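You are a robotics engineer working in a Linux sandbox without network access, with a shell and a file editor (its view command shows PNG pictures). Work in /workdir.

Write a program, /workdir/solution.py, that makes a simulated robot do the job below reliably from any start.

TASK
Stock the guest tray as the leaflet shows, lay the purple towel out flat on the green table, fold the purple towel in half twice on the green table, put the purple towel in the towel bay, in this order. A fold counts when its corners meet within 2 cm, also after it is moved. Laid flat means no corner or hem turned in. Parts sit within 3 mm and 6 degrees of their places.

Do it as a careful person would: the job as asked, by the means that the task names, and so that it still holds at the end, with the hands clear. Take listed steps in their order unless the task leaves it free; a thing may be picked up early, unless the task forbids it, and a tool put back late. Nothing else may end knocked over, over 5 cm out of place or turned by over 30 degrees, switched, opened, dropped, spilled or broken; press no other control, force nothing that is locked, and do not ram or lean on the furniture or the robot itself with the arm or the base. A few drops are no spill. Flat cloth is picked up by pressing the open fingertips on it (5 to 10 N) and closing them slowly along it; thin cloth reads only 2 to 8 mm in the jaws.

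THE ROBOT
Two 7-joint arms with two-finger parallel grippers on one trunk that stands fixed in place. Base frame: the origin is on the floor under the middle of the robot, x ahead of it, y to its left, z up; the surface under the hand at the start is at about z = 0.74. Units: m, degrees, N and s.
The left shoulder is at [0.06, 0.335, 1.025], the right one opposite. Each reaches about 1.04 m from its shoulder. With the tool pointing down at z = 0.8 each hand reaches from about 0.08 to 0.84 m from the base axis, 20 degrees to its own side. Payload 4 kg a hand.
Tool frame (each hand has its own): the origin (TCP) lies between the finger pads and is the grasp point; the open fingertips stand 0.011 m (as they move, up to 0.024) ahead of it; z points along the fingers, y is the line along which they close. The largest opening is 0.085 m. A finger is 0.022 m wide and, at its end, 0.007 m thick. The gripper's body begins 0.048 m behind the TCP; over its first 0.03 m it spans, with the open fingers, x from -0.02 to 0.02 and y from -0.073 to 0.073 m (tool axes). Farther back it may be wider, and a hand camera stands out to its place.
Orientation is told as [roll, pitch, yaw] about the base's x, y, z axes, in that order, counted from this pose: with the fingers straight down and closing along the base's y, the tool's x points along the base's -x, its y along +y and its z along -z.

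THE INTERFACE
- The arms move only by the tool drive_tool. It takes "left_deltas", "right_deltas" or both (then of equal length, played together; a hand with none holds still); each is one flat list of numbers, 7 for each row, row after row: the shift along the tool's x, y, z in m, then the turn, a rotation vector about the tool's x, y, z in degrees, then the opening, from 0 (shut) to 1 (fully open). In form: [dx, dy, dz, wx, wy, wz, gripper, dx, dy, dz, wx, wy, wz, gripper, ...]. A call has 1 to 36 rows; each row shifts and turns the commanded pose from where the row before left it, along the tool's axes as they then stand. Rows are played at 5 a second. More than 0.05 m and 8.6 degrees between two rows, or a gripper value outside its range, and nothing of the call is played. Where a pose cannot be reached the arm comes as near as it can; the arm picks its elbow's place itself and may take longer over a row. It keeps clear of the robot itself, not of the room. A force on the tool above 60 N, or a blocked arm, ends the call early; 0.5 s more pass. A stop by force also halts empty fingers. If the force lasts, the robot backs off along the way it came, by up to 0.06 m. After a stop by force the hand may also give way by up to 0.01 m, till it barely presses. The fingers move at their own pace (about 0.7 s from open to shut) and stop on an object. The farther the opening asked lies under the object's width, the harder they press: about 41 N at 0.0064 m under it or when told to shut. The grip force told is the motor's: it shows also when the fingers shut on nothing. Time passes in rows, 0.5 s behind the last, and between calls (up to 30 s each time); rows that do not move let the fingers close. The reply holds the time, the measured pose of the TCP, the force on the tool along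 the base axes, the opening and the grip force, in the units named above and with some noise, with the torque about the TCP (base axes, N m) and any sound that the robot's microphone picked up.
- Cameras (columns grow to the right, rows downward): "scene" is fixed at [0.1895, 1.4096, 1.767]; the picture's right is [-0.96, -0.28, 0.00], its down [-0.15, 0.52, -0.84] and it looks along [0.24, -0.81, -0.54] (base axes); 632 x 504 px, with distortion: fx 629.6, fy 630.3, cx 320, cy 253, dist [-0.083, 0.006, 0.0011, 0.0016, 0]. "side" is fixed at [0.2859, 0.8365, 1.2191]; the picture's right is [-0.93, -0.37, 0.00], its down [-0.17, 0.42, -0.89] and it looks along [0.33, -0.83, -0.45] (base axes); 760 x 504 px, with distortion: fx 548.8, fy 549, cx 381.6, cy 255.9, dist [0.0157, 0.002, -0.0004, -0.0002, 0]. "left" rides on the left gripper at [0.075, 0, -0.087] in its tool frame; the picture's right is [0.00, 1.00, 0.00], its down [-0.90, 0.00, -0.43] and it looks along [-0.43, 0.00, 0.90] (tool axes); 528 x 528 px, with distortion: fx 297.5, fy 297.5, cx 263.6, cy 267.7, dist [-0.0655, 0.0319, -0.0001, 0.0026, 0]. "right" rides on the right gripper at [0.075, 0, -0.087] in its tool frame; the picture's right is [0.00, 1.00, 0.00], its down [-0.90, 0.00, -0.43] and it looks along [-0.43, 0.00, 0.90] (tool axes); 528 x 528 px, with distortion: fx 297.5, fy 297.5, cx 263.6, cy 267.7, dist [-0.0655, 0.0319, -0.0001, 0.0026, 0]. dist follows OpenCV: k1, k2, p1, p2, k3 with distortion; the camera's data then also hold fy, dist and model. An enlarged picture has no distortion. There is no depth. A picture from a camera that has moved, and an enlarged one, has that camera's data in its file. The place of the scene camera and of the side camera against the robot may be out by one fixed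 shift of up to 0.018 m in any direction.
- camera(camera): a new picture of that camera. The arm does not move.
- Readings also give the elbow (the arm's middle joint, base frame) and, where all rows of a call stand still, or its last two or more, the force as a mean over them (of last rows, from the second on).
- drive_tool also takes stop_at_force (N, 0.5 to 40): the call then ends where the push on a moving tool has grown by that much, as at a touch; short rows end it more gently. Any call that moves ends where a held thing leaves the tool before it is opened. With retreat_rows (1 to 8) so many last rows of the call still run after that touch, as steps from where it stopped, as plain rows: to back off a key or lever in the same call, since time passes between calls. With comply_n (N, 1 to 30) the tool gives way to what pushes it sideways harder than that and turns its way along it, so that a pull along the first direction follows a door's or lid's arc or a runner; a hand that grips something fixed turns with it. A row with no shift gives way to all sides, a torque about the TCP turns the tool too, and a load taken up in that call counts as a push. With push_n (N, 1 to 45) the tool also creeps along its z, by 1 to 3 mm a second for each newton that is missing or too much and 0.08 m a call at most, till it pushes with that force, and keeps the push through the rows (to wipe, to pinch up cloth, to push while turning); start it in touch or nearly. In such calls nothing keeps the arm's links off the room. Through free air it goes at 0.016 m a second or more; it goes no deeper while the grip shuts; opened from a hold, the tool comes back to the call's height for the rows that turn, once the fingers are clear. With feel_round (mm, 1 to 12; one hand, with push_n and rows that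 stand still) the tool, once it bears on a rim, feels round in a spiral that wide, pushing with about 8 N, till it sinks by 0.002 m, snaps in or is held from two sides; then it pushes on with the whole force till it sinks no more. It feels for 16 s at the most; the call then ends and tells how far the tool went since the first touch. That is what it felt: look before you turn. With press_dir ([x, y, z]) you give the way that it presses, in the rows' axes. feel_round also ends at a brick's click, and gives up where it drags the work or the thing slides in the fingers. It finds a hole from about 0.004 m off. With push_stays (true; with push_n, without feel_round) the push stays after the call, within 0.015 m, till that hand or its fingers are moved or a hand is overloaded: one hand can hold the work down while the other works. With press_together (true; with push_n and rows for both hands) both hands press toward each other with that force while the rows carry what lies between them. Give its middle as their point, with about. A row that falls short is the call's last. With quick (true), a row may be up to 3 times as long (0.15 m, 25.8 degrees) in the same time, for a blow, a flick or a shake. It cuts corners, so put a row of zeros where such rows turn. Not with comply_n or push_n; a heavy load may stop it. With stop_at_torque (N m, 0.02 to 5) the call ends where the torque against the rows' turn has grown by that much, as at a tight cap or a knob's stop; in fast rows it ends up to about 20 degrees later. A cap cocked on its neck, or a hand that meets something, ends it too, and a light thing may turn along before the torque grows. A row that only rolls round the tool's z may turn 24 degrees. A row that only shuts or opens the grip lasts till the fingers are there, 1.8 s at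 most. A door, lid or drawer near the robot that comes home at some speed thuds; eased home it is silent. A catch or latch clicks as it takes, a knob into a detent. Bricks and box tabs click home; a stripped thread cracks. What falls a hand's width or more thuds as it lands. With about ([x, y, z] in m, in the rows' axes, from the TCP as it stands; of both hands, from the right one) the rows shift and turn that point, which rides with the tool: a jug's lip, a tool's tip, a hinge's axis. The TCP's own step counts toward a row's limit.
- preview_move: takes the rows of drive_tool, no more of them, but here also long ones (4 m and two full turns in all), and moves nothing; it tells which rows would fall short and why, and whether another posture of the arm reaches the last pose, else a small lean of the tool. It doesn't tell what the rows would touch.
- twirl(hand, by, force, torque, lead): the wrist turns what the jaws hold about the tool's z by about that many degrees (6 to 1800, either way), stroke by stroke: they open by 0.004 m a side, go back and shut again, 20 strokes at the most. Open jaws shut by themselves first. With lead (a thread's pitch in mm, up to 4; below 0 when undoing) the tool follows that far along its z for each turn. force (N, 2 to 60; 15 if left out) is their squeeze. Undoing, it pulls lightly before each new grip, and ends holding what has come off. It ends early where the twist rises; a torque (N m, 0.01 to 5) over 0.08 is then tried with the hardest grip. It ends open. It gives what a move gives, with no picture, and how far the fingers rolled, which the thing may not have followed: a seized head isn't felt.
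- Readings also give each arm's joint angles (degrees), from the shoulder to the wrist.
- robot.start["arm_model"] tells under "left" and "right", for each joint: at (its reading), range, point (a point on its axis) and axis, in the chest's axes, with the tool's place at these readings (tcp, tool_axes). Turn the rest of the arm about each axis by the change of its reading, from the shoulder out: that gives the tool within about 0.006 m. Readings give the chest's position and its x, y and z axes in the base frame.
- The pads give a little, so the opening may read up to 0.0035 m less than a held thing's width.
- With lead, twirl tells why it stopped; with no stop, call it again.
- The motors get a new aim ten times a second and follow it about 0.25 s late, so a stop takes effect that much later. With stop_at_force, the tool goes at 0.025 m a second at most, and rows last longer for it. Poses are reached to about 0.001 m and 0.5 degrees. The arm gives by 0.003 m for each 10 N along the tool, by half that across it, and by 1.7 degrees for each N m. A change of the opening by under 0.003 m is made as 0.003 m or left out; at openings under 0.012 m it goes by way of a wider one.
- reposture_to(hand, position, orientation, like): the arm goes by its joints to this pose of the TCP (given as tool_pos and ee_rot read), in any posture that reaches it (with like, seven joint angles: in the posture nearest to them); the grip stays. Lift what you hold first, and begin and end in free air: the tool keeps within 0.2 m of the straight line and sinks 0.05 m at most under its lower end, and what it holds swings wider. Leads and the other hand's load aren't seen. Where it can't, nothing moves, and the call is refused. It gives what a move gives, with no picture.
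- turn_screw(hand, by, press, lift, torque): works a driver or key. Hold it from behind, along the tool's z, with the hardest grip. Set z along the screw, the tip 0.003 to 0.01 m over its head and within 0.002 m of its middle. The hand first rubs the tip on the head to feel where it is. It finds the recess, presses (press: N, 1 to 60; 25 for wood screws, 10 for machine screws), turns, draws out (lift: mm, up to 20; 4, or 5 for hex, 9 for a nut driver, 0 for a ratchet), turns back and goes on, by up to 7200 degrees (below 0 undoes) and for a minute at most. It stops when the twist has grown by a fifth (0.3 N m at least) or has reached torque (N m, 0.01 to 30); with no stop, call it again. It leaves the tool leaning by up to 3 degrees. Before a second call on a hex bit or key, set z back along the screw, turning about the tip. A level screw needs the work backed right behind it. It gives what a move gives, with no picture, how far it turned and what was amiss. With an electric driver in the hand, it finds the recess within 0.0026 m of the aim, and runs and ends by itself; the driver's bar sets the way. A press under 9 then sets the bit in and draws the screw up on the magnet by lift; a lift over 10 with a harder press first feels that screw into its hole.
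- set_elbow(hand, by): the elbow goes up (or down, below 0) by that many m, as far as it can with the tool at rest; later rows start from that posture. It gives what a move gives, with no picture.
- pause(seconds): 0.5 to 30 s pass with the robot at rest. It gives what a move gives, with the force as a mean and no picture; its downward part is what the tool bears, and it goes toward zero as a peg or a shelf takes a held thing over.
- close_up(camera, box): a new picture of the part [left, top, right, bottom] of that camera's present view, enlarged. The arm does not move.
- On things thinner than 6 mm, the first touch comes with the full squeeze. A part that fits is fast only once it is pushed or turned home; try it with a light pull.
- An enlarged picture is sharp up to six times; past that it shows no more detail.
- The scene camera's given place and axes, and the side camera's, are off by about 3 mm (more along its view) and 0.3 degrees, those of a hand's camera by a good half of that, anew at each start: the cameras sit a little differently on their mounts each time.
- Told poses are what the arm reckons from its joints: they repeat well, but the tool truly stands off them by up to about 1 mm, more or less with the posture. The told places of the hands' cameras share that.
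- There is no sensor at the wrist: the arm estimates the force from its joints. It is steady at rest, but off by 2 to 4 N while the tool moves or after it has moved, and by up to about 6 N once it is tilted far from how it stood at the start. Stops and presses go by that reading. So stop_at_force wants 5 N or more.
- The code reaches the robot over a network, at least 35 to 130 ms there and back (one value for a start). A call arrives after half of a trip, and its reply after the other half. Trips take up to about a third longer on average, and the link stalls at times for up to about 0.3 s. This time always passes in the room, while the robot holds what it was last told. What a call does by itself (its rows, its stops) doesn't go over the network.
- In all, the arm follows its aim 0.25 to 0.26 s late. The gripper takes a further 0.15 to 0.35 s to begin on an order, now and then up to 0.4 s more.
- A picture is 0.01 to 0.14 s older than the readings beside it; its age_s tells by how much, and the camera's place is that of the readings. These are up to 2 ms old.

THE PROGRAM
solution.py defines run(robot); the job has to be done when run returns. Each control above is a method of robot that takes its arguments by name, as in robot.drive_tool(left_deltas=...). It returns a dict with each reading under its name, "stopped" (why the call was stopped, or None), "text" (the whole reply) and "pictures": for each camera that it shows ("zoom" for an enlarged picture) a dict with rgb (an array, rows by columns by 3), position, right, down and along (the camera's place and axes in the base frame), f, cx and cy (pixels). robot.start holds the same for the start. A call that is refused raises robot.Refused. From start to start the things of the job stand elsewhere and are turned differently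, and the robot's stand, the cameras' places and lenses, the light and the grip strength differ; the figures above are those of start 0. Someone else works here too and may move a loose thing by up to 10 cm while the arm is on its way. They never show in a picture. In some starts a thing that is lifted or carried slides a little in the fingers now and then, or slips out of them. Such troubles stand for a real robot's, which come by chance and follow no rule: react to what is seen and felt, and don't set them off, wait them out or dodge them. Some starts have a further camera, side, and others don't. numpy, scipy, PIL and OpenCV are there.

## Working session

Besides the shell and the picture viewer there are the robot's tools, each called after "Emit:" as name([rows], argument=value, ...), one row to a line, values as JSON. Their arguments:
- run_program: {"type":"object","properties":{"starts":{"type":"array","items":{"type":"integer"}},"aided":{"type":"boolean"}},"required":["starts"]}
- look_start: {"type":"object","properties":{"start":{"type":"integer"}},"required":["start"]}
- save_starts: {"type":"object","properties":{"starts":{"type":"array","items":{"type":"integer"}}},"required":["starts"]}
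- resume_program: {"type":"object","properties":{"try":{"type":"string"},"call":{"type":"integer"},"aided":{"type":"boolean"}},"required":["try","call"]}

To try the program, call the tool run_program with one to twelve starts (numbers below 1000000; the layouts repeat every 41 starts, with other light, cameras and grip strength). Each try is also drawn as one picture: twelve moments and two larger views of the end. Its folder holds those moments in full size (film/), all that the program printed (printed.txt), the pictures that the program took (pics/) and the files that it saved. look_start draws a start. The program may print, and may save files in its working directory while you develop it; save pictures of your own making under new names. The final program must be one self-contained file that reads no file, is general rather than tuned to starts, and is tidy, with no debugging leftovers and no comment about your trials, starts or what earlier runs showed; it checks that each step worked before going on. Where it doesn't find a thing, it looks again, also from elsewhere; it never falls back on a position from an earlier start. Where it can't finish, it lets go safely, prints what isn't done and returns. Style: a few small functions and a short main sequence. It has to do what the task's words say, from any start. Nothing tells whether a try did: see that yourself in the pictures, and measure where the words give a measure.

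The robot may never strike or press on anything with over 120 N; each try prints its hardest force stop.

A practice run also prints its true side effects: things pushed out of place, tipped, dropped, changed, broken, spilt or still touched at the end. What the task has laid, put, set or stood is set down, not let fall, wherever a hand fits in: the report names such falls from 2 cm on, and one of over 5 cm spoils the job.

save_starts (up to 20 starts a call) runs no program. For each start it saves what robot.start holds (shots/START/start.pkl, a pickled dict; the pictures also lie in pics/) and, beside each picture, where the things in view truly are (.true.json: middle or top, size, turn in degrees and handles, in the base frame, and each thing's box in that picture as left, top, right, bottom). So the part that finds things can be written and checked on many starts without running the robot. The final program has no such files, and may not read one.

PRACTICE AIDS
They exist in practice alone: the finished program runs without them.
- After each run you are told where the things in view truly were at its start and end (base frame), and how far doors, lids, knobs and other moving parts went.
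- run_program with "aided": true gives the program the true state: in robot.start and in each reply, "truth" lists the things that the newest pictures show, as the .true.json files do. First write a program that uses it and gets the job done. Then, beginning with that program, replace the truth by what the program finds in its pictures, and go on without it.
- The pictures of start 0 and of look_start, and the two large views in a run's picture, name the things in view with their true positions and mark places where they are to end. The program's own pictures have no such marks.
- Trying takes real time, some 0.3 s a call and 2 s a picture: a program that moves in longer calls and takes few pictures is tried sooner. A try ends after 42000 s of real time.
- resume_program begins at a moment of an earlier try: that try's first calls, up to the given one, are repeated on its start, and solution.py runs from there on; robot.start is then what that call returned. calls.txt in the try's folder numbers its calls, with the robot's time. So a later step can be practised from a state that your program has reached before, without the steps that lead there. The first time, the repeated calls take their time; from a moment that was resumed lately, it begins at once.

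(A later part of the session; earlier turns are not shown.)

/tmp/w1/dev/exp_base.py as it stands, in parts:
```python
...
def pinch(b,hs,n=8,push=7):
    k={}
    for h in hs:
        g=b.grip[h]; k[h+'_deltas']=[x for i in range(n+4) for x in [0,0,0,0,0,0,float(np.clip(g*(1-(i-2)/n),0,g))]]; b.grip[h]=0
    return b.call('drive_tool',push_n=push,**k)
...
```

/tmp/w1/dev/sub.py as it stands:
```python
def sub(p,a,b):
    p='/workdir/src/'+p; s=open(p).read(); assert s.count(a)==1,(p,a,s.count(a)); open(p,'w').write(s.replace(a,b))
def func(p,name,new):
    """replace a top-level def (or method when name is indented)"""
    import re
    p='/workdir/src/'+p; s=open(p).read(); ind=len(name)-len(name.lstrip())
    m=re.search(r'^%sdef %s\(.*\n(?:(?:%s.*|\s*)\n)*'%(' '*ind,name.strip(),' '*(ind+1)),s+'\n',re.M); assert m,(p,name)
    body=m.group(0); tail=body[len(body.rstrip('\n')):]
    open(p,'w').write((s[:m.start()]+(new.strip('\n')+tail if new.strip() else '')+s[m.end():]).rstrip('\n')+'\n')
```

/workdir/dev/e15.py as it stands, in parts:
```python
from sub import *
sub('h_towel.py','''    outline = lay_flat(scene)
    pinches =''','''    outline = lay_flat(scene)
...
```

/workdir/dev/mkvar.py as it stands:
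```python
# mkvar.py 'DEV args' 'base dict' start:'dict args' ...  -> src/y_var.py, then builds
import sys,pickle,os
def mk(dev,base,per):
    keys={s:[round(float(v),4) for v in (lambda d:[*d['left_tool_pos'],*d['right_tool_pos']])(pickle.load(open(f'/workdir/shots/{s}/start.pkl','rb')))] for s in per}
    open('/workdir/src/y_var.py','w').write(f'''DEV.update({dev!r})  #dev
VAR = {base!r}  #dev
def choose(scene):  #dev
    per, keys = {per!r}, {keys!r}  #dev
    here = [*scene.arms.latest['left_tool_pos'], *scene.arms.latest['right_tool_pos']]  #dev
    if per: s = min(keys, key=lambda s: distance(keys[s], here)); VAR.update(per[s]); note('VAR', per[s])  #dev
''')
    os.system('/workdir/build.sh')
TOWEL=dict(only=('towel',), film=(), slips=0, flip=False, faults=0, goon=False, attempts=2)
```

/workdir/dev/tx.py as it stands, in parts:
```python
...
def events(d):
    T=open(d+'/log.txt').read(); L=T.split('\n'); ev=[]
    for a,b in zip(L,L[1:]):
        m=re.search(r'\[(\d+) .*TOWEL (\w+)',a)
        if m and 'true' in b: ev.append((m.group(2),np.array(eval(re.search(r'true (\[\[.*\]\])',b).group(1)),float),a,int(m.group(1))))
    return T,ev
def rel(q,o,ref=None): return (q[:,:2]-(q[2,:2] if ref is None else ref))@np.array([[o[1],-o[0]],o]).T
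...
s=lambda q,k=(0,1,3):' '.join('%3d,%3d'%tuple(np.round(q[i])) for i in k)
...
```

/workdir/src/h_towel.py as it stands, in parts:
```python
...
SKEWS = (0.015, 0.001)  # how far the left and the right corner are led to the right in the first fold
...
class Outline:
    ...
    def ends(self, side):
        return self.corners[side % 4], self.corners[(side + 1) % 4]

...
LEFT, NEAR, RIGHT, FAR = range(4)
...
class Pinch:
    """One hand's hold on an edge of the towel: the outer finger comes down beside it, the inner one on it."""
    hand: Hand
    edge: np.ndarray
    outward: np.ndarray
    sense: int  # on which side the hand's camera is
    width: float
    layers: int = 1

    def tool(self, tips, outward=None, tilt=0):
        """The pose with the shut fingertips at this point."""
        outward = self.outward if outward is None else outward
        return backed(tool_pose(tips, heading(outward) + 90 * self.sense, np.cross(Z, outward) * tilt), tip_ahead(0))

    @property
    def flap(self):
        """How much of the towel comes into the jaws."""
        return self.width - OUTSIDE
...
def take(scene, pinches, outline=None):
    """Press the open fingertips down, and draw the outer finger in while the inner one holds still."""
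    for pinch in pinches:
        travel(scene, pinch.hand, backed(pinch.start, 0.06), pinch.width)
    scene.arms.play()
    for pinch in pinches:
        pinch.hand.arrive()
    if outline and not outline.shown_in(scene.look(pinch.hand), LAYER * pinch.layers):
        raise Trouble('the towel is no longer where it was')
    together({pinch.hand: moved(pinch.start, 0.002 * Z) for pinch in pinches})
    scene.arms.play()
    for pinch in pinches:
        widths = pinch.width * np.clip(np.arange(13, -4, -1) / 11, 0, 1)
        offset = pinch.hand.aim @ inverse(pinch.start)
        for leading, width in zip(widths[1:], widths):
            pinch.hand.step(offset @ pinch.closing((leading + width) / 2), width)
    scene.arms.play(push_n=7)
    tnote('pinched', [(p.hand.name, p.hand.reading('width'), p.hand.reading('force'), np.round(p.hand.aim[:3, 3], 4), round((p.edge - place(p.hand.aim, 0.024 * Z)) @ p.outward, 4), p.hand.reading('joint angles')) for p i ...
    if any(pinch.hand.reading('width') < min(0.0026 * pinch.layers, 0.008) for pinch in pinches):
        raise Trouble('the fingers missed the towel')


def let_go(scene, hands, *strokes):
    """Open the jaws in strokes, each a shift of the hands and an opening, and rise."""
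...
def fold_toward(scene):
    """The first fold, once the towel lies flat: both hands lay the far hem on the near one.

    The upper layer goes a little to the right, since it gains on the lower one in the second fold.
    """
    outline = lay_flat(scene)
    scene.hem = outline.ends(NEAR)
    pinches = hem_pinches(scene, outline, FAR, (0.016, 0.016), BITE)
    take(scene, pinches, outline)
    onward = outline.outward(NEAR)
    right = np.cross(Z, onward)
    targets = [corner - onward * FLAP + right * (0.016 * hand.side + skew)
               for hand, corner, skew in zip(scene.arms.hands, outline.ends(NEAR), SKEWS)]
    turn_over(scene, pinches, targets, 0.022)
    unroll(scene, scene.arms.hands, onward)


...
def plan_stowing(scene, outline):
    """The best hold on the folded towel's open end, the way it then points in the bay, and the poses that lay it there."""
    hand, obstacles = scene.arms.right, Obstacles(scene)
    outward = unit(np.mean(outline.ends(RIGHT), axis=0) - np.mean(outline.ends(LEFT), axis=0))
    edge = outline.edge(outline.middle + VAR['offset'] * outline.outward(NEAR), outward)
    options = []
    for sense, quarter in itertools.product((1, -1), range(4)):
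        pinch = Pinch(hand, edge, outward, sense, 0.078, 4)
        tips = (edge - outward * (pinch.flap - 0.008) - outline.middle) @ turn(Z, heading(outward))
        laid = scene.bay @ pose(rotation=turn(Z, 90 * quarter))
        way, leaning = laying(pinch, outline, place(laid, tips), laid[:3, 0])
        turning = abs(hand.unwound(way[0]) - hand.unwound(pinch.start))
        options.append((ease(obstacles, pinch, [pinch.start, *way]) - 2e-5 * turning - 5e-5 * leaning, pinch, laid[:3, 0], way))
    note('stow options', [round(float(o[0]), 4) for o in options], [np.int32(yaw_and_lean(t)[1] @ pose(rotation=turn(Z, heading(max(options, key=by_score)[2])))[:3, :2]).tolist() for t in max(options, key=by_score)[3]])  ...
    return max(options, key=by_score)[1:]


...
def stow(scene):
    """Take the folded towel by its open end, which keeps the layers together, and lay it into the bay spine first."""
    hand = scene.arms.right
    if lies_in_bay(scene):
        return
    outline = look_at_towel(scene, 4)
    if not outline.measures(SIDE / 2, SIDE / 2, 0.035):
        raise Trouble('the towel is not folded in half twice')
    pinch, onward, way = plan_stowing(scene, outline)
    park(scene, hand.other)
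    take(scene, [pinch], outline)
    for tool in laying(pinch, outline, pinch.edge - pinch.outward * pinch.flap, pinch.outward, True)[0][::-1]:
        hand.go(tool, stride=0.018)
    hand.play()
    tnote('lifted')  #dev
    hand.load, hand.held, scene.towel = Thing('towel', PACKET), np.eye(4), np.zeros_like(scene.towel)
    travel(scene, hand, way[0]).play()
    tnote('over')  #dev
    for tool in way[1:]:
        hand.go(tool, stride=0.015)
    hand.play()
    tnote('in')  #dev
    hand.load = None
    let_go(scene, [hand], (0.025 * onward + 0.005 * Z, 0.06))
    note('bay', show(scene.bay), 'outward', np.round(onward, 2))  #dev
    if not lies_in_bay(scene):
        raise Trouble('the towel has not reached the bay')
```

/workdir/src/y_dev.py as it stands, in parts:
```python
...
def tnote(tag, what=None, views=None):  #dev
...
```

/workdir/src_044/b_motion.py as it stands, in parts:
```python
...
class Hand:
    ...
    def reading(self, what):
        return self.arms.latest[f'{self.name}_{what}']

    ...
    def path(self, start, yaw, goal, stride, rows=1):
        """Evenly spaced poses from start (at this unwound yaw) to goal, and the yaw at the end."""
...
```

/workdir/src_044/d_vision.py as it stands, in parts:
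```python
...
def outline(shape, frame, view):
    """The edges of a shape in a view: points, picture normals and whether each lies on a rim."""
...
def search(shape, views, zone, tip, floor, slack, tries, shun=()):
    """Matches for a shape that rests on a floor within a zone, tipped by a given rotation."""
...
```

View /workdir/view/a.png

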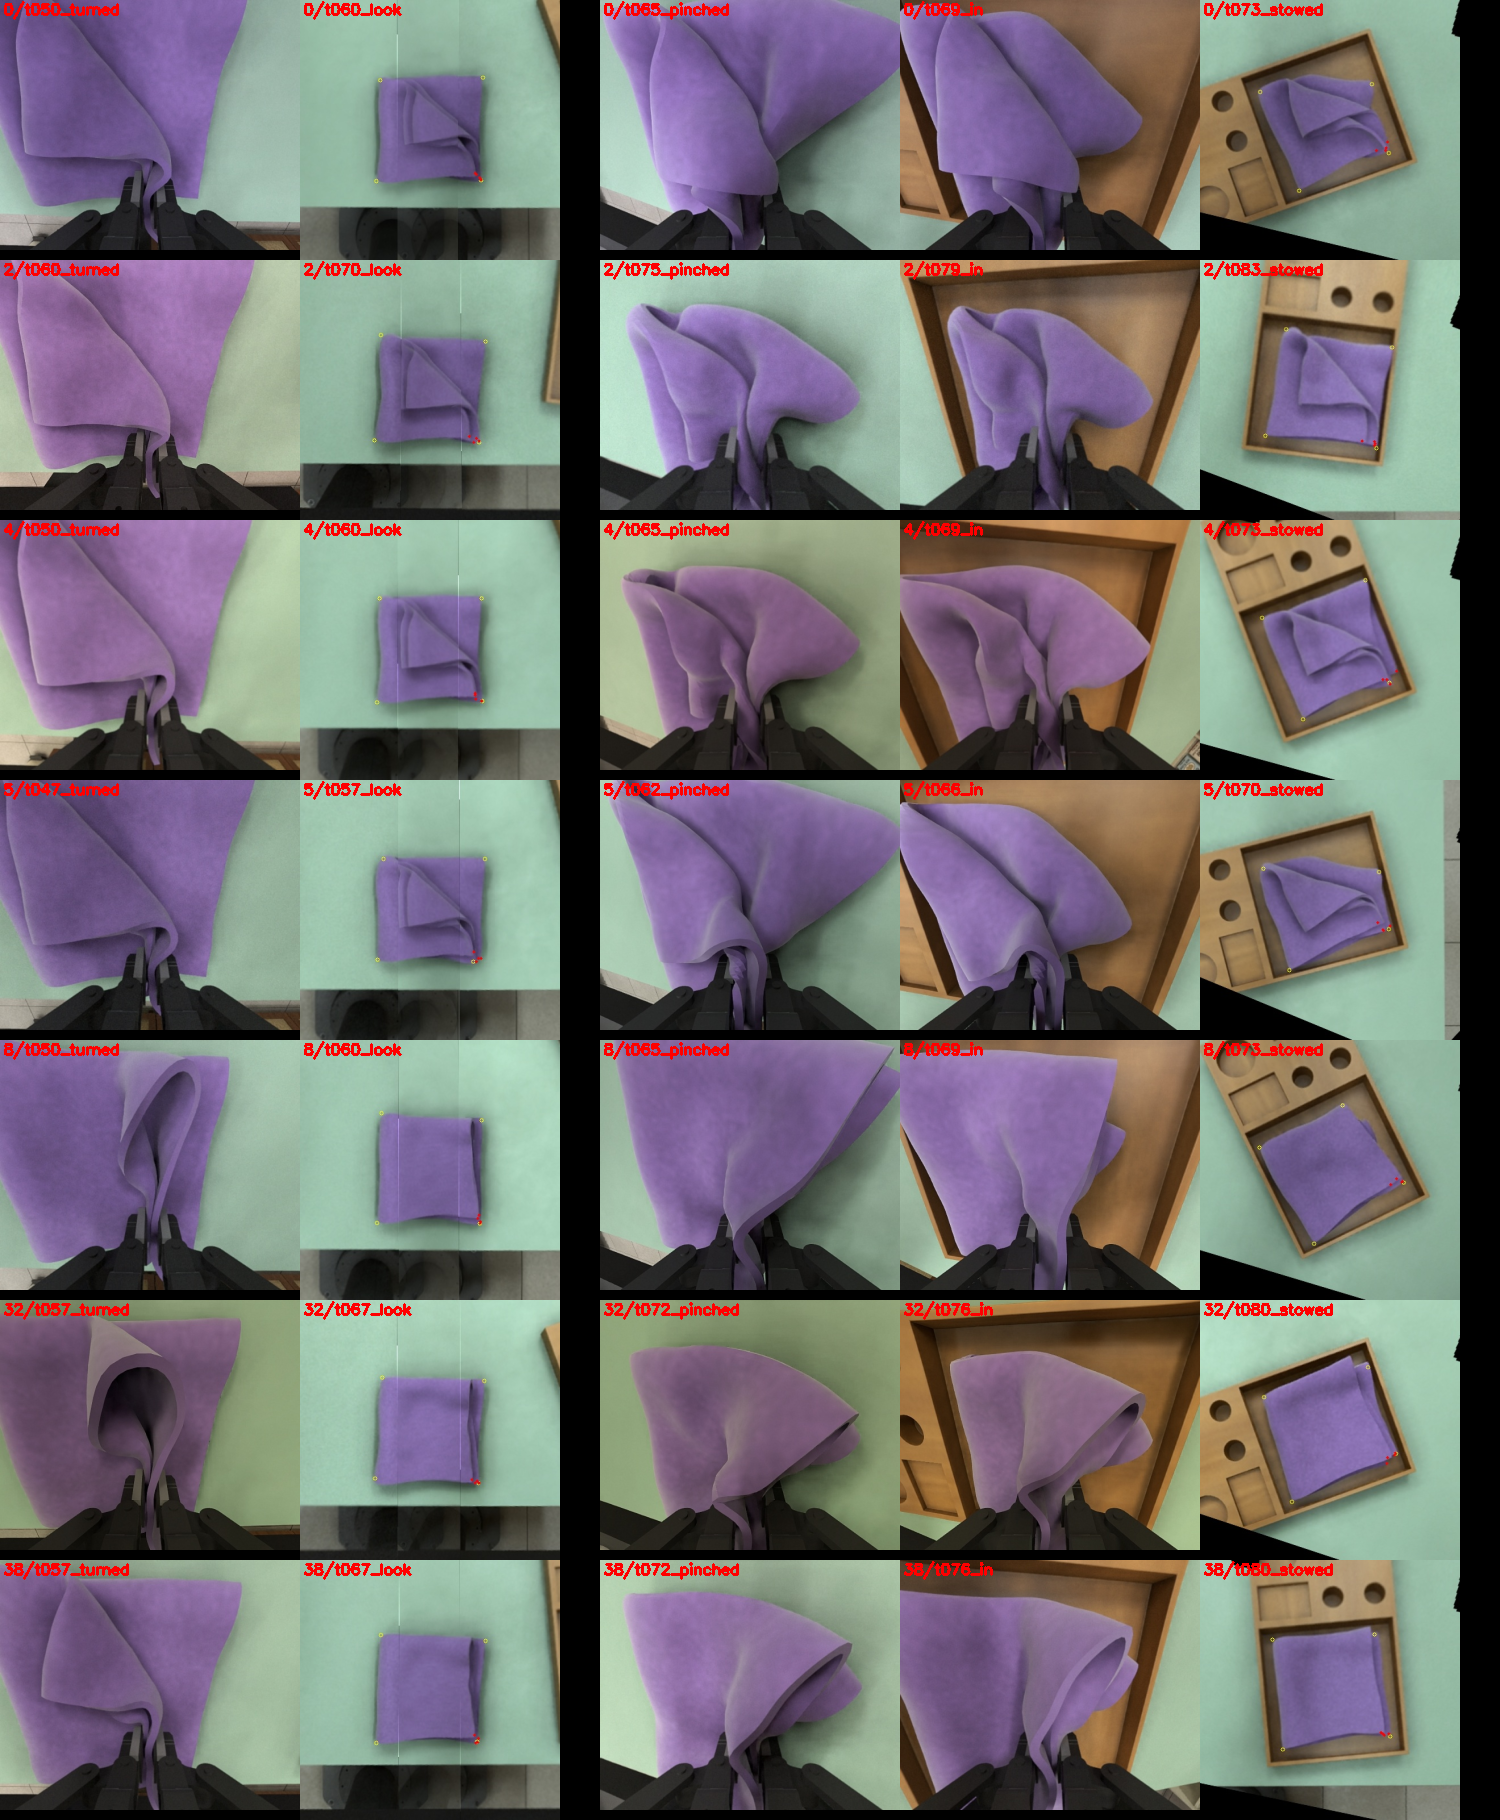

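```bash
cd /workdir && cat > dev/st3.py <<'E'
# distance of each true corner from the spine, before and after the stow
import sys; sys.path.insert(0,'/workdir/dev')
from tx import *
R=[]
for run in sys.argv[1:]:
  for d in sorted(glob.glob(f'/workdir/runs/{run}_start*')):
    T,ev=events(d); m=re.findall(r'outward \[(.*)\]',T); lk=[e for e in ev if e[0]=='look'][-1:]; st=[e for e in ev if e[0]=='stowed'][-1:]
    if not(m and st): continue
    out=[]
    for e in (lk[0],st[0]):
        c=np.array(eval(re.search(r'(\[\[.*\]\])',e[2]).group(1)),float); k=np.linalg.norm(c-e[1][:,:2].mean(0),axis=1).argmin(); c=np.roll(c,2-k,axis=0)
        n=(c[1]-c[0])/np.linalg.norm(c[1]-c[0]); o=np.array([-n[1],n[0]]); out.append(rel(e[1],o,c[1]))
    R.append(out); print(d.split('/')[-1].ljust(12),'BADC',s(out[0],(1,0,3,2)),'| change',s(out[1]-out[0],(1,0,3,2)))
R=np.array(R); print(s(R[:,0].mean(0),(1,0,3,2)),'|',s((R[:,1]-R[:,0]).mean(0),(1,0,3,2)))
E
python3 dev/st3.py 040 041 042 045 | tail -30
```

```text
040_start28  BADC  -8,152  -1,158  -6,149 -11,145 | change   0,  1  -4,  1  -2, -7  -4,  4
040_start30  BADC -23,158 -19,165 -16,155 -17,150 | change  -1, -1  -2,  0  -7, -1   2, -2
040_start31  BADC -15,153 -24,158 -26,157 -25,154 | change   1,  1  -3,  3  -4,  3  -2, -3
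040_start33  BADC -19,159 -10,165 -13,156 -11,148 | change   2,  3   0,  2  -5, 10   0,  6
040_start34  BADC  -8,148  -4,163  -8,155 -11,155 | change  -1,  6  -5,  4  -6, 11   1,  1
040_start35  BADC -16,160 -10,163 -14,151 -14,145 | change   4,  7   4,  1   4,  5   5,  0
040_start40  BADC -11,153  -7,157 -13,157 -12,153 | change  -7, 10  -9, 11 -10, 11  -3,  0
041_start1   BADC -23,153 -25,155 -24,154 -25,153 | change  17, -5  11,  1   8,  6   7, -3
041_start12  BADC -25,156 -15,160 -16,153 -17,147 | change   3, -3   1, -4   1,  1   9, -3
041_start14  BADC -12,153  -6,153 -17,156  -8,153 | change  -6,  2 -11,  6 -12,  5  -7, -5
041_start16  BADC -13,147  -6,151 -15,157 -16,154 | change   4,  1   1,  4  -2,  7   1, -2
041_start17  BADC  -8,148 -12,166  -7,159  -9,154 | change  -5,  7 -10,  7 -13,  6  -2, -1
041_start6   BADC -13,146 -12,160 -19,162 -19,158 | change  -5,  6  -7,  4  -8,  4  -4, -2
041_start9   BADC -12,153 -16,166 -15,158 -24,159 | change  -1,  2  -3,  2  -5,  9   5, -3
042_start18  BADC -16,153  -8,154 -17,152 -16,152 | change   8,  6   0, 12   0, 12   8,  0
042_start19  BADC  -2,139  -2,152  -6,154 -12,158 | change -16, 13 -19,  9 -17, 10 -11, -1
042_start21  BADC  -1,142  -3,147 -13,158 -20,159 | change  -5,  3  -5,  3  -3, -6   4, -7
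042_start23  BADC -14,147  -4,153 -12,155 -16,157 | change  -3,  4  -7,  4  -8,  6  -4, -3
042_start25  BADC -18,153 -10,154 -17,157 -13,154 | change  11,-13   8,-12   9,-20   6,-23
045_start0   BADC -18,151  -8,161 -11,159 -16,153 | change   3,-18  -1,-15  -2,-10  -5,  0
045_start2   BADC -16,146 -10,162  -7,154 -14,157 | change  -4,  2 -10,  7 -15, 13  -3, 11
045_start32  BADC -10,150  -5,161  -5,155  -8,158 | change -18,  9 -25, 11 -23, 15 -10, -2
045_start38  BADC -19,150  -9,156  -7,153 -15,156 | change   7,  2   0,  2  -2, 12   4, -1
045_start4   BADC -19,151  -7,162 -10,153 -16,152 | change   9,-15   8,-18   2,-11   2,  9
045_start5   BADC -21,146  -6,151 -11,158 -11,154 | change -16,  4 -18,  4 -15, 10 -11,  2
045_start8   BADC -18,156  -7,159  -9,159 -13,155 | change  -5,  4  -9,  5  -7,  7  -7, -7
-15,151  -9,158 -13,156 -15,154 |  -1,  1  -4,  2  -5,  4  -1, -1
```

```bash
cd /workdir && cat > dev/st4.py <<'E'
import sys; sys.path.insert(0,'/workdir/dev')
from tx import *
R=[]
for run in sys.argv[1:]:
  for d in sorted(glob.glob(f'/workdir/runs/{run}_start*')):
    T,ev=events(d); m=re.findall(r'outward \[(.*)\]',T); k=[i for i,e in enumerate(ev) if e[0]=='lifted']
    if not(k and m): continue
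    k=k[-1]; c=np.array(eval(re.search(r'(\[\[.*\]\])',ev[k-2][2]).group(1)),float); o=c[2:].mean(0)-c[:2].mean(0); o/=np.linalg.norm(o); o2=np.array(list(map(float,m[-1].split())))[:2]
    b,p,a=rel(ev[k-2][1],o),rel(ev[k-1][1],o,ev[k-2][1][2,:2]),rel(ev[k+4][1],o2); z=ev[k-1][1][:,2]-740
    w=float(re.findall(r"', ([0-9.]+)",ev[k-1][2])[0])*1000; F=re.search(r"\[[-0-9., ]+\]",ev[k-1][2].split('right')[1]).group(0); q=re.search(r'(\[[-0-9., ]+\])\)\]$',ev[k-1][2]).group(1)
    print(d.split('/')[-1].ljust(12),'w %.1f'%w,'q7 %4d'%eval(q)[6],'before BAD',s(b,(1,0,3)),'| pinch move BADC',s(p-b,(1,0,3,2)),'z',np.int32(z[[1,0,3,2]]),'| change',s(a-b,(1,0,3)))
    R.append([w,*b[[1,0,3],1],*(p-b)[[1,0,3,2],1],*(p-b)[[1,0,3,2],0],*z[[1,0,3,2]],*(a-b)[[1,0,3],1],*(a-b)[[1,0,3],0]])
np.set_printoptions(precision=1,suppress=True,linewidth=200); print(np.corrcoef(np.array(R).T)[-6:])
E
python3 dev/st4.py 037 040 041 042; python3 dev/st4.py 045 | head -7
```

```text
037_start26  w 14.8 q7    4 before BAD  -4,  3   2,  4   1,  0 | pinch move BADC  -6,-41 -11,-39  -8,-39  -6,-43 z [43 22 17 10] | change   6,  2  -1,  9   0, 10
037_start27  w 13.7 q7  -32 before BAD   3,  1   6, 12   1,  4 | pinch move BADC  -5,-46  -9,-52 -11,-43 -10,-42 z [68 16  9  3] | change  -2,  4  -5,  3  -4,  9
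037_start36  w 14.7 q7   19 before BAD   0,  0   4,  5  -1,  4 | pinch move BADC  -5,-34 -12,-37 -15,-39 -36,-34 z [60 24 20 11] | change   8,  0   5,  3   0,  6
037_start39  w 13.6 q7    0 before BAD -12, 21  -1, 20   1,  9 | pinch move BADC  -5,-47 -11,-46 -11,-37 -14,-29 z [40 19 14  3] | change   8,-12   6,-10   3,  2
040_start28  w 14.5 q7   -5 before BAD   4,  7  10, 13   5,  4 | pinch move BADC  -4,-45 -11,-44  -8,-42  -5,-43 z [46 22 24 17] | change   4, -3   1, -4   2,-11
040_start30  w 14.7 q7   16 before BAD  -6,  8  -1, 15   1,  5 | pinch move BADC  -9,-38 -13,-40 -13,-33 -24,-24 z [42 19 15  6] | change  -3,  2  -4,  2  -9,  2
040_start31  w 13.7 q7   -8 before BAD   9, -2   1,  4  -1,  3 | pinch move BADC   0,-63  -9,-45 -12,-46 -10,-47 z [73 24 15  8] | change   3,  4   0,  6  -2,  6
040_start33  w 14.7 q7   16 before BAD  -7, 12   3, 17  -1,  8 | pinch move BADC  -6,-43 -23,-34 -22,-36 -19,-28 z [43 14 18  3] | change   2, -3   0, -4  -5,  4
040_start34  w 13.5 q7    9 before BAD   2, -7   7,  8   3,  0 | pinch move BADC  -3,-52  -7,-52  -9,-46  -7,-48 z [67 21 16 10] | change  -2,  6  -5,  3  -5, 11
040_start35  w 14.7 q7    9 before BAD  -2, 15   5, 18   0,  6 | pinch move BADC  -2,-48  -6,-55  -4,-47  -1,-46 z [35 20 16 14] | change  -2,  6  -2,  1  -1,  5
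040_start40  w 14.9 q7    2 before BAD   1,  0   5,  4  -1,  4 | pinch move BADC  -4,-43  -3,-48  -6,-53  -3,-50 z [41 23 15  8] | change  -4, 10  -5, 11  -7, 10
041_start1   w 15.1 q7  -10 before BAD   2,  0   0,  2   1,  1 | pinch move BADC  -3,-41  -8,-38 -10,-37  -7,-39 z [59 28 19  9] | change  10, -3   3,  3   1,  9
041_start12  w 14.0 q7    1 before BAD  -7,  9   3, 13   1,  6 | pinch move BADC  -4,-44  -8,-44 -11,-37 -20,-30 z [43 22 16  3] | change  -6, -1  -9, -1  -9,  3
041_start14  w 14.9 q7    4 before BAD  -4,  0   2,  0  -9,  3 | pinch move BADC  -8,-32 -13,-35 -14,-43  -8,-49 z [53 29 13  5] | change   1,  8  -3, 12  -5, 11
041_start16  w 13.2 q7   -8 before BAD   2, -7   9, -3   1,  3 | pinch move BADC  -9,-63 -12,-33 -16,-34 -13,-37 z [75 33 17 10] | change   4,  3   0,  7  -4,  9
041_start17  w 14.3 q7    0 before BAD   0, -6  -3, 12   2,  5 | pinch move BADC  -3,-32 -12,-46 -10,-43  -6,-43 z [58 15 15  3] | change  -2,  8  -7,  8 -10,  8
041_start6   w 12.9 q7    8 before BAD   5,-12   8,  1   1,  4 | pinch move BADC   0,-47 -15,-29 -24,-31 -23,-33 z [62 34 17  7] | change   0,  8  -2,  7  -3,  7
041_start9   w 13.5 q7   35 before BAD  11, -8   9,  6   9, -2 | pinch move BADC  -4,-55  -6,-49  -7,-40 -11,-46 z [72 28 18  9] | change  -6,  5  -8,  5  -9, 12
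042_start18  w 15.6 q7   -6 before BAD   0,  1   8,  1  -1,  0 | pinch move BADC -12,-31 -15,-36 -19,-38 -20,-35 z [37 22 16  4] | change   0,  5  -8, 12  -8, 12
042_start19  w 15.7 q7    5 before BAD  10,-19  11, -6   6, -3 | pinch move BADC -16,-72  -7,-42 -12,-39 -15,-43 z [75 34 25 10] | change  -5, 14  -8, 10  -5, 11
042_start21  w 13.3 q7   -1 before BAD  17,-19  16,-13   7, -2 | pinch move BADC  -3,-41 -12,-22 -27,-23 -28,-33 z [58 32 20  8] | change  -8,  9  -9, 10  -6,  1
042_start23  w 12.8 q7   -9 before BAD   1,-10  11, -5   4, -3 | pinch move BADC  -2,-46 -10,-42 -11,-41 -17,-44 z [59 21 15  3] | change   2,  7  -2,  7  -4,  9
042_start25  w 13.7 q7   39 before BAD  -5,  0   3,  0  -4,  4 | pinch move BADC  -2,-52  -6,-38 -12,-37  -8,-42 z [69 28 13  6] | change   5, 10   1, 12   3,  3
[[ 0.  -0.7 -0.6 -0.6 -0.2  0.1 -0.1 -0.5 -0.1  0.3 -0.1  0.1  0.4  0.4  0.   0.   1.   0.8  0.5 -0.6 -0.6 -0.4]
 [ 0.1 -0.7 -0.8 -0.6  0.   0.3 -0.  -0.4 -0.2  0.2 -0.2  0.1  0.3  0.5 -0.1 -0.   0.8  1.   0.5 -0.2 -0.4 -0.3]
 [ 0.1 -0.4 -0.4 -0.4 -0.1 -0.1 -0.2 -0.3 -0.2  0.2  0.1  0.1  0.3  0.2 -0.3 -0.3  0.5  0.5  1.  -0.1 -0.3 -0.4]
 [ 0.1  0.4  0.1  0.3  0.1  0.1 -0.   0.   0.1 -0.2  0.1  0.1 -0.  -0.1  0.   0.1 -0.6 -0.2 -0.1  1.   0.9  0.8]
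 [-0.1  0.4  0.2  0.4 -0.   0.1 -0.   0.1  0.3 -0.1  0.1  0.  -0.  -0.1  0.   0.2 -0.6 -0.4 -0.3  0.9  1.   0.9]
 [-0.1  0.3  0.1  0.2 -0.2  0.  -0.  -0.1  0.3  0.1  0.2  0.2  0.   0.1  0.1  0.4 -0.4 -0.3 -0.4  0.8  0.9  1. ]]
045_start0   w 14.8 q7   17 before BAD  -2, -2   8,  7   5,  5 | pinch move BADC  -4,-56  -2,-64  -7,-54 -10,-51 z [76 30 13  8] | change   8,-18   3,-14   3,-10
045_start2   w 16.1 q7   10 before BAD  -3,-11   4,  4   6, -4 | pinch move BADC   0,-77   8,-54 -18,-26 -22,-36 z [66 54 22 10] | change  -2, -9  -7, -4 -12,  3
045_start32  w 13.9 q7   33 before BAD  -2, -8   3,  3   3, -3 | pinch move BADC  -2,-44 -12,-42 -13,-39 -18,-44 z [68 21 16  4] | change  -6, 12 -13, 15 -11, 19
045_start38  w 12.7 q7  -15 before BAD  -5, -6   6, -1   7, -4 | pinch move BADC   2,-59  -8,-49  -9,-43 -13,-46 z [57 27 18  5] | change   3,  3  -4,  3  -6, 13
045_start4   w 15.6 q7   24 before BAD  -3,  0   9, 10   6,  1 | pinch move BADC -14,-77   3,-54 -16,-33 -19,-39 z [78 42 22 14] | change   8,-24   6,-26   1,-20
045_start5   w 13.6 q7   15 before BAD -10, -7   5, -3   0,  4 | pinch move BADC -15,-46 -12,-36  -5,-56  -4,-60 z [74 61 16 17] | change  -4,  1  -6,  2  -4,  7
045_start8   w 14.4 q7   30 before BAD  -5,  2   7,  4   5,  4 | pinch move BADC   2,-52  -2,-60  -4,-61  -3,-64 z [65 22 12 10] | change   1, 10  -3, 13  -1, 14
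```

```bash
cd /workdir && cat > dev/e16.py <<'E'
from sub import *
sub('h_towel.py','''    layers: int = 1
''','''    layers: int = 1
    shut: float = 0
''')
sub('h_towel.py','widths = pinch.width * np.clip(np.arange(13, -4, -1) / 11, 0, 1)','widths = pinch.shut + (pinch.width - pinch.shut) * np.clip(np.arange(13, -4, -1) / 11, 0, 1)')
sub('h_towel.py',"pinch = Pinch(hand, edge, outward, sense, 0.078, 4)","pinch = Pinch(hand, edge, outward, sense, VAR['bite'], 4, VAR['shut'])")
sub('h_towel.py',"tips = (edge - outward * (pinch.flap - 0.008) - outline.middle)","tips = (edge - outward * (pinch.flap - max(0.008, pinch.shut / 2)) - outline.middle)")
sub('h_towel.py',"let_go(scene, [hand], (0.025 * onward + 0.005 * Z, 0.06))","let_go(scene, [hand], (((VAR['open'] - hand.reading('width')) / 2 + VAR['lead']) * onward + 0.005 * Z, VAR['open']))")
sub('h_towel.py',"zip(scene.arms.hands, outline.ends(NEAR), SKEWS)","zip(scene.arms.hands, outline.ends(NEAR), VAR['skews'])")
sub('h_towel.py',"p.hand.reading('width'), p.hand.reading('force'),","p.hand.reading('width'), 'G%.1f' % p.hand.reading('grip_force'), p.hand.reading('force'),")
sub('h_towel.py',"    tnote('in')  #dev","    tnote('in', (hand.reading('width'), hand.reading('grip_force'), hand.reading('force')))  #dev")
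E
cd dev && python3 e16.py && cd .. && cat >> dev/mkvar.py <<'E'
BASE=dict(inset=0.06,more=0.007,back=0.001,height=0.02,tilt=0,offset=0.01,bite=0.078,shut=0,open=0.06,lead=0.002,skews=(0.018,-0.003))
E
python3 - <<'E'
import sys; sys.path.insert(0,'/workdir/dev')
from mkvar import *
mk(dict(TOWEL,own=('pinched','turned','in')),BASE,{1:dict(inset=.056,shut=.02),6:dict(inset=.056,shut=.02,height=.012,open=.082),9:dict(inset=.056,shut=.027),12:dict(inset=.064,shut=.027,height=.012,open=.082),
 14:dict(inset=.064,height=.012,open=.082),19:dict(inset=.064,shut=.02,bite=.066),21:dict(inset=.064,shut=.023,open=.082)})
E
```

```text
2037 solution.py
```

Emit:
run_program(starts=[1,6,9,12,14,19,21], aided=true)

```text
start 1: the program ran to its end; ended at 160 s after 81 calls; force stops 0; side effects: none; picture: runs/046_start1/film.png
truly, at the start (base frame, m): guest tray middle [0.641, -0.495, 0.753], turned 103.0 degrees; green rinsing cup middle [0.298, 0.28, 0.781], turned -123.0 degrees; green cup lid middle [0.416, 0.291, 0.761], turned -88.0 degrees; shampoo bottle middle [0.59, 0.182, 0.79], turned -88.0 degrees; body wash bottle middle [0.52, 0.179, 0.79], turned -88.0 degrees; white soap dish middle [0.368, 0.175, 0.756], turned 95.0 degrees; yellow soap bar middle [0.44, 0.192, 0.759], turned -88.0 degrees; toothbrush box middle [0.591, 0.317, 0.827], turned -88.0 degrees; toothbrush box middle [0.593, 0.257, 0.827], turned -88.0 degrees; purple towel middle [0.511, -0.099, 0.754], its own corners [[0.647, 0.015, 0.743], [0.403, 0.078, 0.744], [0.388, -0.213, 0.743], [0.583, -0.277, 0.758]], 63% lying open; green table top [0.67, -0.1, 0.74], turned -90.0 degrees; towel bay top [0.709, -0.48, 0.745], turned 103.0 degrees; grey parts board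 middle [0.473, 0.238, 0.753], turned -88.0 degrees
truly, at the end (base frame, m): guest tray middle [0.641, -0.495, 0.753], turned 103.0 degrees; green rinsing cup middle [0.298, 0.28, 0.781], turned -123.0 degrees; green cup lid middle [0.416, 0.291, 0.761], turned -88.0 degrees; shampoo bottle middle [0.59, 0.182, 0.79], turned -88.0 degrees; body wash bottle middle [0.52, 0.179, 0.79], turned -88.0 degrees; white soap dish middle [0.368, 0.175, 0.756], turned 95.0 degrees; yellow soap bar middle [0.44, 0.192, 0.759], turned -88.0 degrees; toothbrush box middle [0.591, 0.317, 0.827], turned -88.0 degrees; toothbrush box middle [0.593, 0.257, 0.827], turned -88.0 degrees; purple towel middle [0.707, -0.471, 0.76], its own corners [[0.645, -0.56, 0.752], [0.648, -0.56, 0.768], [0.639, -0.547, 0.748], [0.642, -0.546, 0.757]], 26% lying open; green table top [0.67, -0.1, 0.74], turned -90.0 degrees; towel bay top [0.709, -0.48, 0.745], turned 103.0 degrees; grey parts board middle [0.473, 0.238, 0.753], turned -88.0 degrees

start 6: the program ran to its end; ended at 154 s after 81 calls; force stops 0; side effects: none; picture: runs/046_start6/film.png
truly, at the start (base frame, m): guest tray middle [0.564, -0.446, 0.753], turned -89.0 degrees; green rinsing cup middle [0.519, 0.276, 0.784], turned -92.0 degrees; green cup lid middle [0.429, 0.279, 0.761], turned -92.0 degrees; shampoo bottle middle [0.595, 0.158, 0.79], turned -92.0 degrees; body wash bottle middle [0.525, 0.161, 0.79], turned -92.0 degrees; white soap dish middle [0.325, 0.218, 0.755], turned 37.0 degrees; yellow soap bar middle [0.445, 0.179, 0.759], turned -92.0 degrees; toothbrush box middle [0.605, 0.293, 0.827], turned -92.0 degrees; toothbrush box middle [0.603, 0.233, 0.827], turned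 -92.0 degrees; purple towel middle [0.503, -0.072, 0.754], its own corners [[0.658, 0.013, 0.743], [0.428, 0.121, 0.746], [0.36, -0.159, 0.743], [0.538, -0.26, 0.758]], 63% lying open; green table top [0.67, -0.1, 0.74], turned -90.0 degrees; towel bay top [0.494, -0.447, 0.745], turned -89.0 degrees; grey parts board middle [0.482, 0.222, 0.753], turned -92.0 degrees; leaflet middle [0.818, -0.088, 0.873], turned -87.0 degrees
truly, at the end (base frame, m): guest tray middle [0.564, -0.446, 0.753], turned -89.0 degrees; green rinsing cup middle [0.519, 0.276, 0.784], turned -92.0 degrees; green cup lid middle [0.429, 0.279, 0.761], turned -92.0 degrees; shampoo bottle middle [0.595, 0.158, 0.79], turned -92.0 degrees; body wash bottle middle [0.525, 0.161, 0.79], turned -92.0 degrees; white soap dish middle [0.325, 0.218, 0.755], turned 37.0 degrees; yellow soap bar middle [0.445, 0.179, 0.759], turned -92.0 degrees; toothbrush box middle [0.605, 0.293, 0.827], turned -92.0 degrees; toothbrush box middle [0.603, 0.233, 0.827], turned -92.0 degrees; purple towel middle [0.497, -0.446, 0.762], its own corners [[0.418, -0.378, 0.752], [0.428, -0.374, 0.77], [0.418, -0.383, 0.748], [0.431, -0.371, 0.753]], 23% lying open; green table top [0.67, -0.1, 0.74], turned -90.0 degrees; towel bay top [0.494, -0.447, 0.745], turned -89.0 degrees; grey parts board middle [0.482, 0.222, 0.753], turned -92.0 degrees
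truly, parts that move: brown carton back bottom flap turns from 90 (shut) to 0 (open) degrees: 0 at the start, 0 to 0 on the way, 0 at the end; brown carton front bottom flap turns from 90 (shut) to 0 (open) degrees: 0 at the start, 0 to 0 on the way, 0 at the end; brown carton left bottom flap turns from 90 (shut) to 0 (open) degrees: 0 at the start, 0 to 0 on the way, 0 at the end

start 9: the program ran to its end; ended at 175 s after 81 calls; force stops 0; side effects: none; picture: runs/046_start9/film.png
truly, at the start (base frame, m): guest tray middle [0.661, -0.553, 0.753], turned -48.0 degrees; green rinsing cup middle [0.602, 0.295, 0.784], turned -87.0 degrees; green cup lid middle [0.425, 0.294, 0.761], turned 144.0 degrees; shampoo bottle middle [0.688, 0.185, 0.79], turned -87.0 degrees; body wash bottle middle [0.619, 0.181, 0.79], turned -87.0 degrees; white soap dish middle [0.412, 0.185, 0.755], turned 143.0 degrees; yellow soap bar middle [0.538, 0.191, 0.759], turned -87.0 degrees; toothbrush box middle [0.685, 0.32, 0.827], turned -87.0 degrees; toothbrush box middle [0.689, 0.26, 0.827], turned -87.0 degrees; purple towel middle [0.599, -0.118, 0.754], its own corners [[0.756, -0.037, 0.743], [0.533, 0.079, 0.744], [0.454, -0.202, 0.743], [0.629, -0.307, 0.758]], 63% lying open; green table top [0.77, -0.1, 0.74], turned -90.0 degrees; towel bay top [0.609, -0.6, 0.745], turned -48.0 degrees; grey parts board middle [0.57, 0.238, 0.753], turned -87.0 degrees
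truly, at the end (base frame, m): guest tray middle [0.661, -0.553, 0.753], turned -48.0 degrees; green rinsing cup middle [0.602, 0.295, 0.784], turned -87.0 degrees; green cup lid middle [0.425, 0.294, 0.761], turned 144.0 degrees; shampoo bottle middle [0.688, 0.185, 0.79], turned -87.0 degrees; body wash bottle middle [0.619, 0.181, 0.79], turned -87.0 degrees; white soap dish middle [0.412, 0.185, 0.755], turned 143.0 degrees; yellow soap bar middle [0.538, 0.191, 0.759], turned -87.0 degrees; toothbrush box middle [0.685, 0.32, 0.827], turned -87.0 degrees; toothbrush box middle [0.689, 0.26, 0.827], turned -87.0 degrees; purple towel middle [0.61, -0.593, 0.763], its own corners [[0.505, -0.6, 0.77], [0.514, -0.59, 0.788], [0.516, -0.62, 0.748], [0.507, -0.605, 0.767]], 25% lying open; green table top [0.77, -0.1, 0.74], turned -90.0 degrees; towel bay top [0.609, -0.6, 0.745], turned -48.0 degrees; grey parts board middle [0.57, 0.238, 0.753], turned -87.0 degrees
truly, parts that move: brown carton back bottom flap turns from 90 (shut) to 0 (open) degrees: 0 at the start, 0 to 0 on the way, 0 at the end; brown carton right bottom flap turns from 90 (shut) to 0 (open) degrees: -0 at the start, -0 to -0 on the way, -0 at the end; brown carton front bottom flap turns from 90 (shut) to 0 (open) degrees: 0 at the start, 0 to 0 on the way, 0 at the end; brown carton left bottom flap turns from 90 (shut) to 0 (open) degrees: 0 at the start, 0 to 0 on the way, 0 at the end

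start 12: the program ran to its end; ended at 156 s after 81 calls; force stops 0; side effects: none; picture: runs/046_start12/film.png
truly, at the start (base frame, m): guest tray middle [0.674, -0.57, 0.753], turned -46.0 degrees; green rinsing cup middle [0.428, 0.313, 0.784], turned 43.0 degrees; green cup lid middle [0.508, 0.303, 0.761], turned -99.0 degrees; shampoo bottle middle [0.658, 0.163, 0.79], turned -99.0 degrees; body wash bottle middle [0.589, 0.174, 0.79], turned -99.0 degrees; white soap dish middle [0.433, 0.214, 0.756], turned -99.0 degrees; yellow soap bar middle [0.513, 0.201, 0.759], turned -99.0 degrees; toothbrush box middle [0.684, 0.295, 0.827], turned -99.0 degrees; toothbrush box middle [0.675, 0.236, 0.827], turned -99.0 degrees; purple towel middle [0.6, -0.078, 0.754], its own corners [[0.735, 0.035, 0.743], [0.492, 0.099, 0.744], [0.477, -0.192, 0.743], [0.671, -0.256, 0.758]], 62% lying open; green table top [0.77, -0.1, 0.74], turned -90.0 degrees; towel bay top [0.624, -0.619, 0.745], turned -46.0 degrees; grey parts board middle [0.554, 0.24, 0.753], turned -99.0 degrees
truly, at the end (base frame, m): guest tray middle [0.674, -0.57, 0.753], turned -46.0 degrees; green rinsing cup middle [0.428, 0.313, 0.784], turned 43.0 degrees; green cup lid middle [0.508, 0.303, 0.761], turned -99.0 degrees; shampoo bottle middle [0.658, 0.163, 0.79], turned -99.0 degrees; body wash bottle middle [0.589, 0.174, 0.79], turned -99.0 degrees; white soap dish middle [0.433, 0.214, 0.756], turned -99.0 degrees; yellow soap bar middle [0.513, 0.201, 0.759], turned -99.0 degrees; toothbrush box middle [0.684, 0.295, 0.827], turned -99.0 degrees; toothbrush box middle [0.675, 0.236, 0.827], turned -99.0 degrees; purple towel middle [0.621, -0.617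, 0.761], its own corners [[0.517, -0.621, 0.758], [0.518, -0.613, 0.774], [0.535, -0.6, 0.748], [0.518, -0.62, 0.752]], 26% lying open; green table top [0.77, -0.1, 0.74], turned -90.0 degrees; towel bay top [0.624, -0.619, 0.745], turned -46.0 degrees; grey parts board middle [0.554, 0.24, 0.753], turned -99.0 degrees
truly, parts that move: brown carton back bottom flap turns from 90 (shut) to 0 (open) degrees: 0 at the start, 0 to 0 on the way, 0 at the end; brown carton front bottom flap turns from 90 (shut) to 0 (open) degrees: 0 at the start, 0 to 0 on the way, 0 at the end; brown carton left bottom flap turns from 90 (shut) to 0 (open) degrees: 0 at the start, 0 to 0 on the way, 0 at the end

start 14: the program ran to its end; ended at 146 s after 74 calls; force stops 0; side effects: none; picture: runs/046_start14/film.png
truly, at the start (base frame, m): guest tray middle [0.658, -0.42, 0.753], turned -7.0 degrees; green rinsing cup middle [0.596, 0.429, 0.784], turned -94.0 degrees; green cup lid middle [0.506, 0.435, 0.761], turned -94.0 degrees; shampoo bottle middle [0.423, 0.468, 0.79], turned -126.0 degrees; body wash bottle middle [0.597, 0.313, 0.79], turned -94.0 degrees; white soap dish middle [0.412, 0.344, 0.756], turned -172.0 degrees; yellow soap bar middle [0.518, 0.334, 0.759], turned -94.0 degrees; toothbrush box middle [0.682, 0.442, 0.827], turned -94.0 degrees; toothbrush box middle [0.677, 0.382, 0.827], turned -94.0 degrees; purple towel middle [0.626, 0.077, 0.754], its own corners [[0.759, 0.194, 0.743], [0.515, 0.253, 0.744], [0.505, -0.039, 0.743], [0.7, -0.099, 0.758]], 63% lying open; green table top [0.77, 0.05, 0.74], turned -90.0 degrees; towel bay top [0.649, -0.489, 0.745], turned -7.0 degrees; grey parts board middle [0.557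, 0.376, 0.753], turned -94.0 degrees
truly, at the end (base frame, m): guest tray middle [0.658, -0.42, 0.753], turned -7.0 degrees; green rinsing cup middle [0.596, 0.429, 0.784], turned -94.0 degrees; green cup lid middle [0.506, 0.435, 0.761], turned -94.0 degrees; shampoo bottle middle [0.423, 0.468, 0.79], turned -126.0 degrees; body wash bottle middle [0.597, 0.313, 0.79], turned -94.0 degrees; white soap dish middle [0.412, 0.344, 0.756], turned -172.0 degrees; yellow soap bar middle [0.518, 0.334, 0.759], turned -94.0 degrees; toothbrush box middle [0.682, 0.442, 0.827], turned -94.0 degrees; toothbrush box middle [0.677, 0.382, 0.827], turned -94.0 degrees; purple towel middle [0.653, -0.482, 0.757], its own corners [[0.565, -0.554, 0.753], [0.561, -0.547, 0.763], [0.567, -0.538, 0.748], [0.57, -0.54, 0.753]], 27% lying open; green table top [0.77, 0.05, 0.74], turned -90.0 degrees; towel bay top [0.649, -0.489, 0.745], turned -7.0 degrees; grey parts board middle [0.557, 0.376, 0.753], turned -94.0 degrees
truly, parts that move: brown carton back bottom flap turns from 90 (shut) to 0 (open) degrees: 0 at the start, 0 to 0 on the way, 0 at the end; brown carton front bottom flap turns from 90 (shut) to 0 (open) degrees: 0 at the start, 0 to 0 on the way, 0 at the end; brown carton left bottom flap turns from 90 (shut) to 0 (open) degrees: 0 at the start, 0 to 0 on the way, 0 at the end

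start 19: the program ran to its end; ended at 154 s after 81 calls; force stops 0; side effects: none; picture: runs/046_start19/film.png
truly, at the start (base frame, m): guest tray middle [0.534, -0.403, 0.753], turned -90.0 degrees; green rinsing cup middle [0.569, 0.312, 0.784], turned -100.0 degrees; green cup lid middle [0.48, 0.328, 0.761], turned -100.0 degrees; shampoo bottle middle [0.39, 0.343, 0.79], turned 48.0 degrees; body wash bottle middle [0.559, 0.197, 0.79], turned -100.0 degrees; white soap dish middle [0.357, 0.247, 0.754], turned -65.0 degrees; yellow soap bar middle [0.483, 0.226, 0.759], turned -100.0 degrees; toothbrush box middle [0.656, 0.318, 0.827], turned -100.0 degrees; toothbrush box middle [0.646, 0.259, 0.827], turned -100.0 degrees; purple towel middle [0.532, -0.053, 0.754], its own corners [[0.672, 0.054, 0.743], [0.433, 0.129, 0.744], [0.404, -0.162, 0.743], [0.595, -0.235, 0.758]], 63% lying open; green table top [0.72, -0.05, 0.74], turned -90.0 degrees; towel bay top [0.464, -0.403, 0.745], turned -90.0 degrees; grey parts board middle [0.525, 0.264, 0.753], turned -100.0 degrees; leaflet middle [0.865, -0.122, 0.873], turned -84.0 degrees
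truly, at the end (base frame, m): guest tray middle [0.534, -0.403, 0.753], turned -90.0 degrees; green rinsing cup middle [0.569, 0.312, 0.784], turned -100.0 degrees; green cup lid middle [0.48, 0.328, 0.761], turned -100.0 degrees; shampoo bottle middle [0.39, 0.343, 0.79], turned 48.0 degrees; body wash bottle middle [0.559, 0.197, 0.79], turned -100.0 degrees; white soap dish middle [0.357, 0.247, 0.754], turned -65.0 degrees; yellow soap bar middle [0.483, 0.226, 0.759], turned -100.0 degrees; toothbrush box middle [0.656, 0.318, 0.827], turned -100.0 degrees; toothbrush box middle [0.646, 0.259, 0.827], turned -100.0 degrees; purple towel middle [0.468, -0.393, 0.76], its own corners [[0.402, -0.486, 0.754], [0.395, -0.479, 0.766], [0.411, -0.475, 0.748], [0.41, -0.475, 0.753]], 26% lying open; green table top [0.72, -0.05, 0.74], turned -90.0 degrees; towel bay top [0.464, -0.403, 0.745], turned -90.0 degrees; grey parts board middle [0.525, 0.264, 0.753], turned -100.0 degrees
truly, parts that move: brown carton back bottom flap turns from 90 (shut) to 0 (open) degrees: 0 at the start, 0 to 0 on the way, 0 at the end; brown carton front bottom flap turns from 90 (shut) to 0 (open) degrees: 0 at the start, 0 to 0 on the way, 0 at the end

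start 21: the program ran to its end; ended at 159 s after 84 calls; force stops 0; side effects: none; picture: runs/046_start21/film.png
truly, at the start (base frame, m): guest tray middle [0.656, -0.427, 0.753], turned -40.0 degrees; green rinsing cup middle [0.609, 0.399, 0.784], turned -94.0 degrees; green cup lid middle [0.519, 0.405, 0.761], turned -94.0 degrees; shampoo bottle middle [0.441, 0.27, 0.79], turned 14.0 degrees; body wash bottle middle [0.454, 0.411, 0.79], turned 168.0 degrees; white soap dish middle [0.404, 0.348, 0.754], turned 180.0 degrees; yellow soap bar middle [0.533, 0.304, 0.759], turned -94.0 degrees; toothbrush box middle [0.695, 0.414, 0.827], turned -94.0 degrees; toothbrush box middle [0.692, 0.354, 0.827], turned -94.0 degrees; purple towel middle [0.626, 0.025, 0.754], its own corners [[0.754, 0.147, 0.743], [0.508, 0.196, 0.744], [0.51, -0.095, 0.743], [0.707, -0.148, 0.758]], 63% lying open; green table top [0.77, 0.0, 0.74], turned -90.0 degrees; towel bay top [0.611, -0.48, 0.745], turned -40.0 degrees; grey parts board middle [0.571, 0.346, 0.753], turned -94.0 degrees
truly, at the end (base frame, m): guest tray middle [0.656, -0.427, 0.753], turned -40.0 degrees; green rinsing cup middle [0.609, 0.399, 0.784], turned -94.0 degrees; green cup lid middle [0.519, 0.405, 0.761], turned -94.0 degrees; shampoo bottle middle [0.441, 0.27, 0.79], turned 14.0 degrees; body wash bottle middle [0.454, 0.411, 0.79], turned 168.0 degrees; white soap dish middle [0.404, 0.348, 0.754], turned 180.0 degrees; yellow soap bar middle [0.533, 0.304, 0.759], turned -94.0 degrees; toothbrush box middle [0.695, 0.414, 0.827], turned -94.0 degrees; toothbrush box middle [0.692, 0.354, 0.827], turned -94.0 degrees; purple towel middle [0.607, -0.483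, 0.76], its own corners [[0.506, -0.484, 0.749], [0.502, -0.489, 0.768], [0.515, -0.47, 0.748], [0.508, -0.477, 0.75]], 26% lying open; green table top [0.77, 0.0, 0.74], turned -90.0 degrees; towel bay top [0.611, -0.48, 0.745], turned -40.0 degrees; grey parts board middle [0.571, 0.346, 0.753], turned -94.0 degrees
truly, parts that move: brown carton front bottom flap turns from 90 (shut) to 0 (open) degrees: 0 at the start, 0 to 0 on the way, 0 at the end
```

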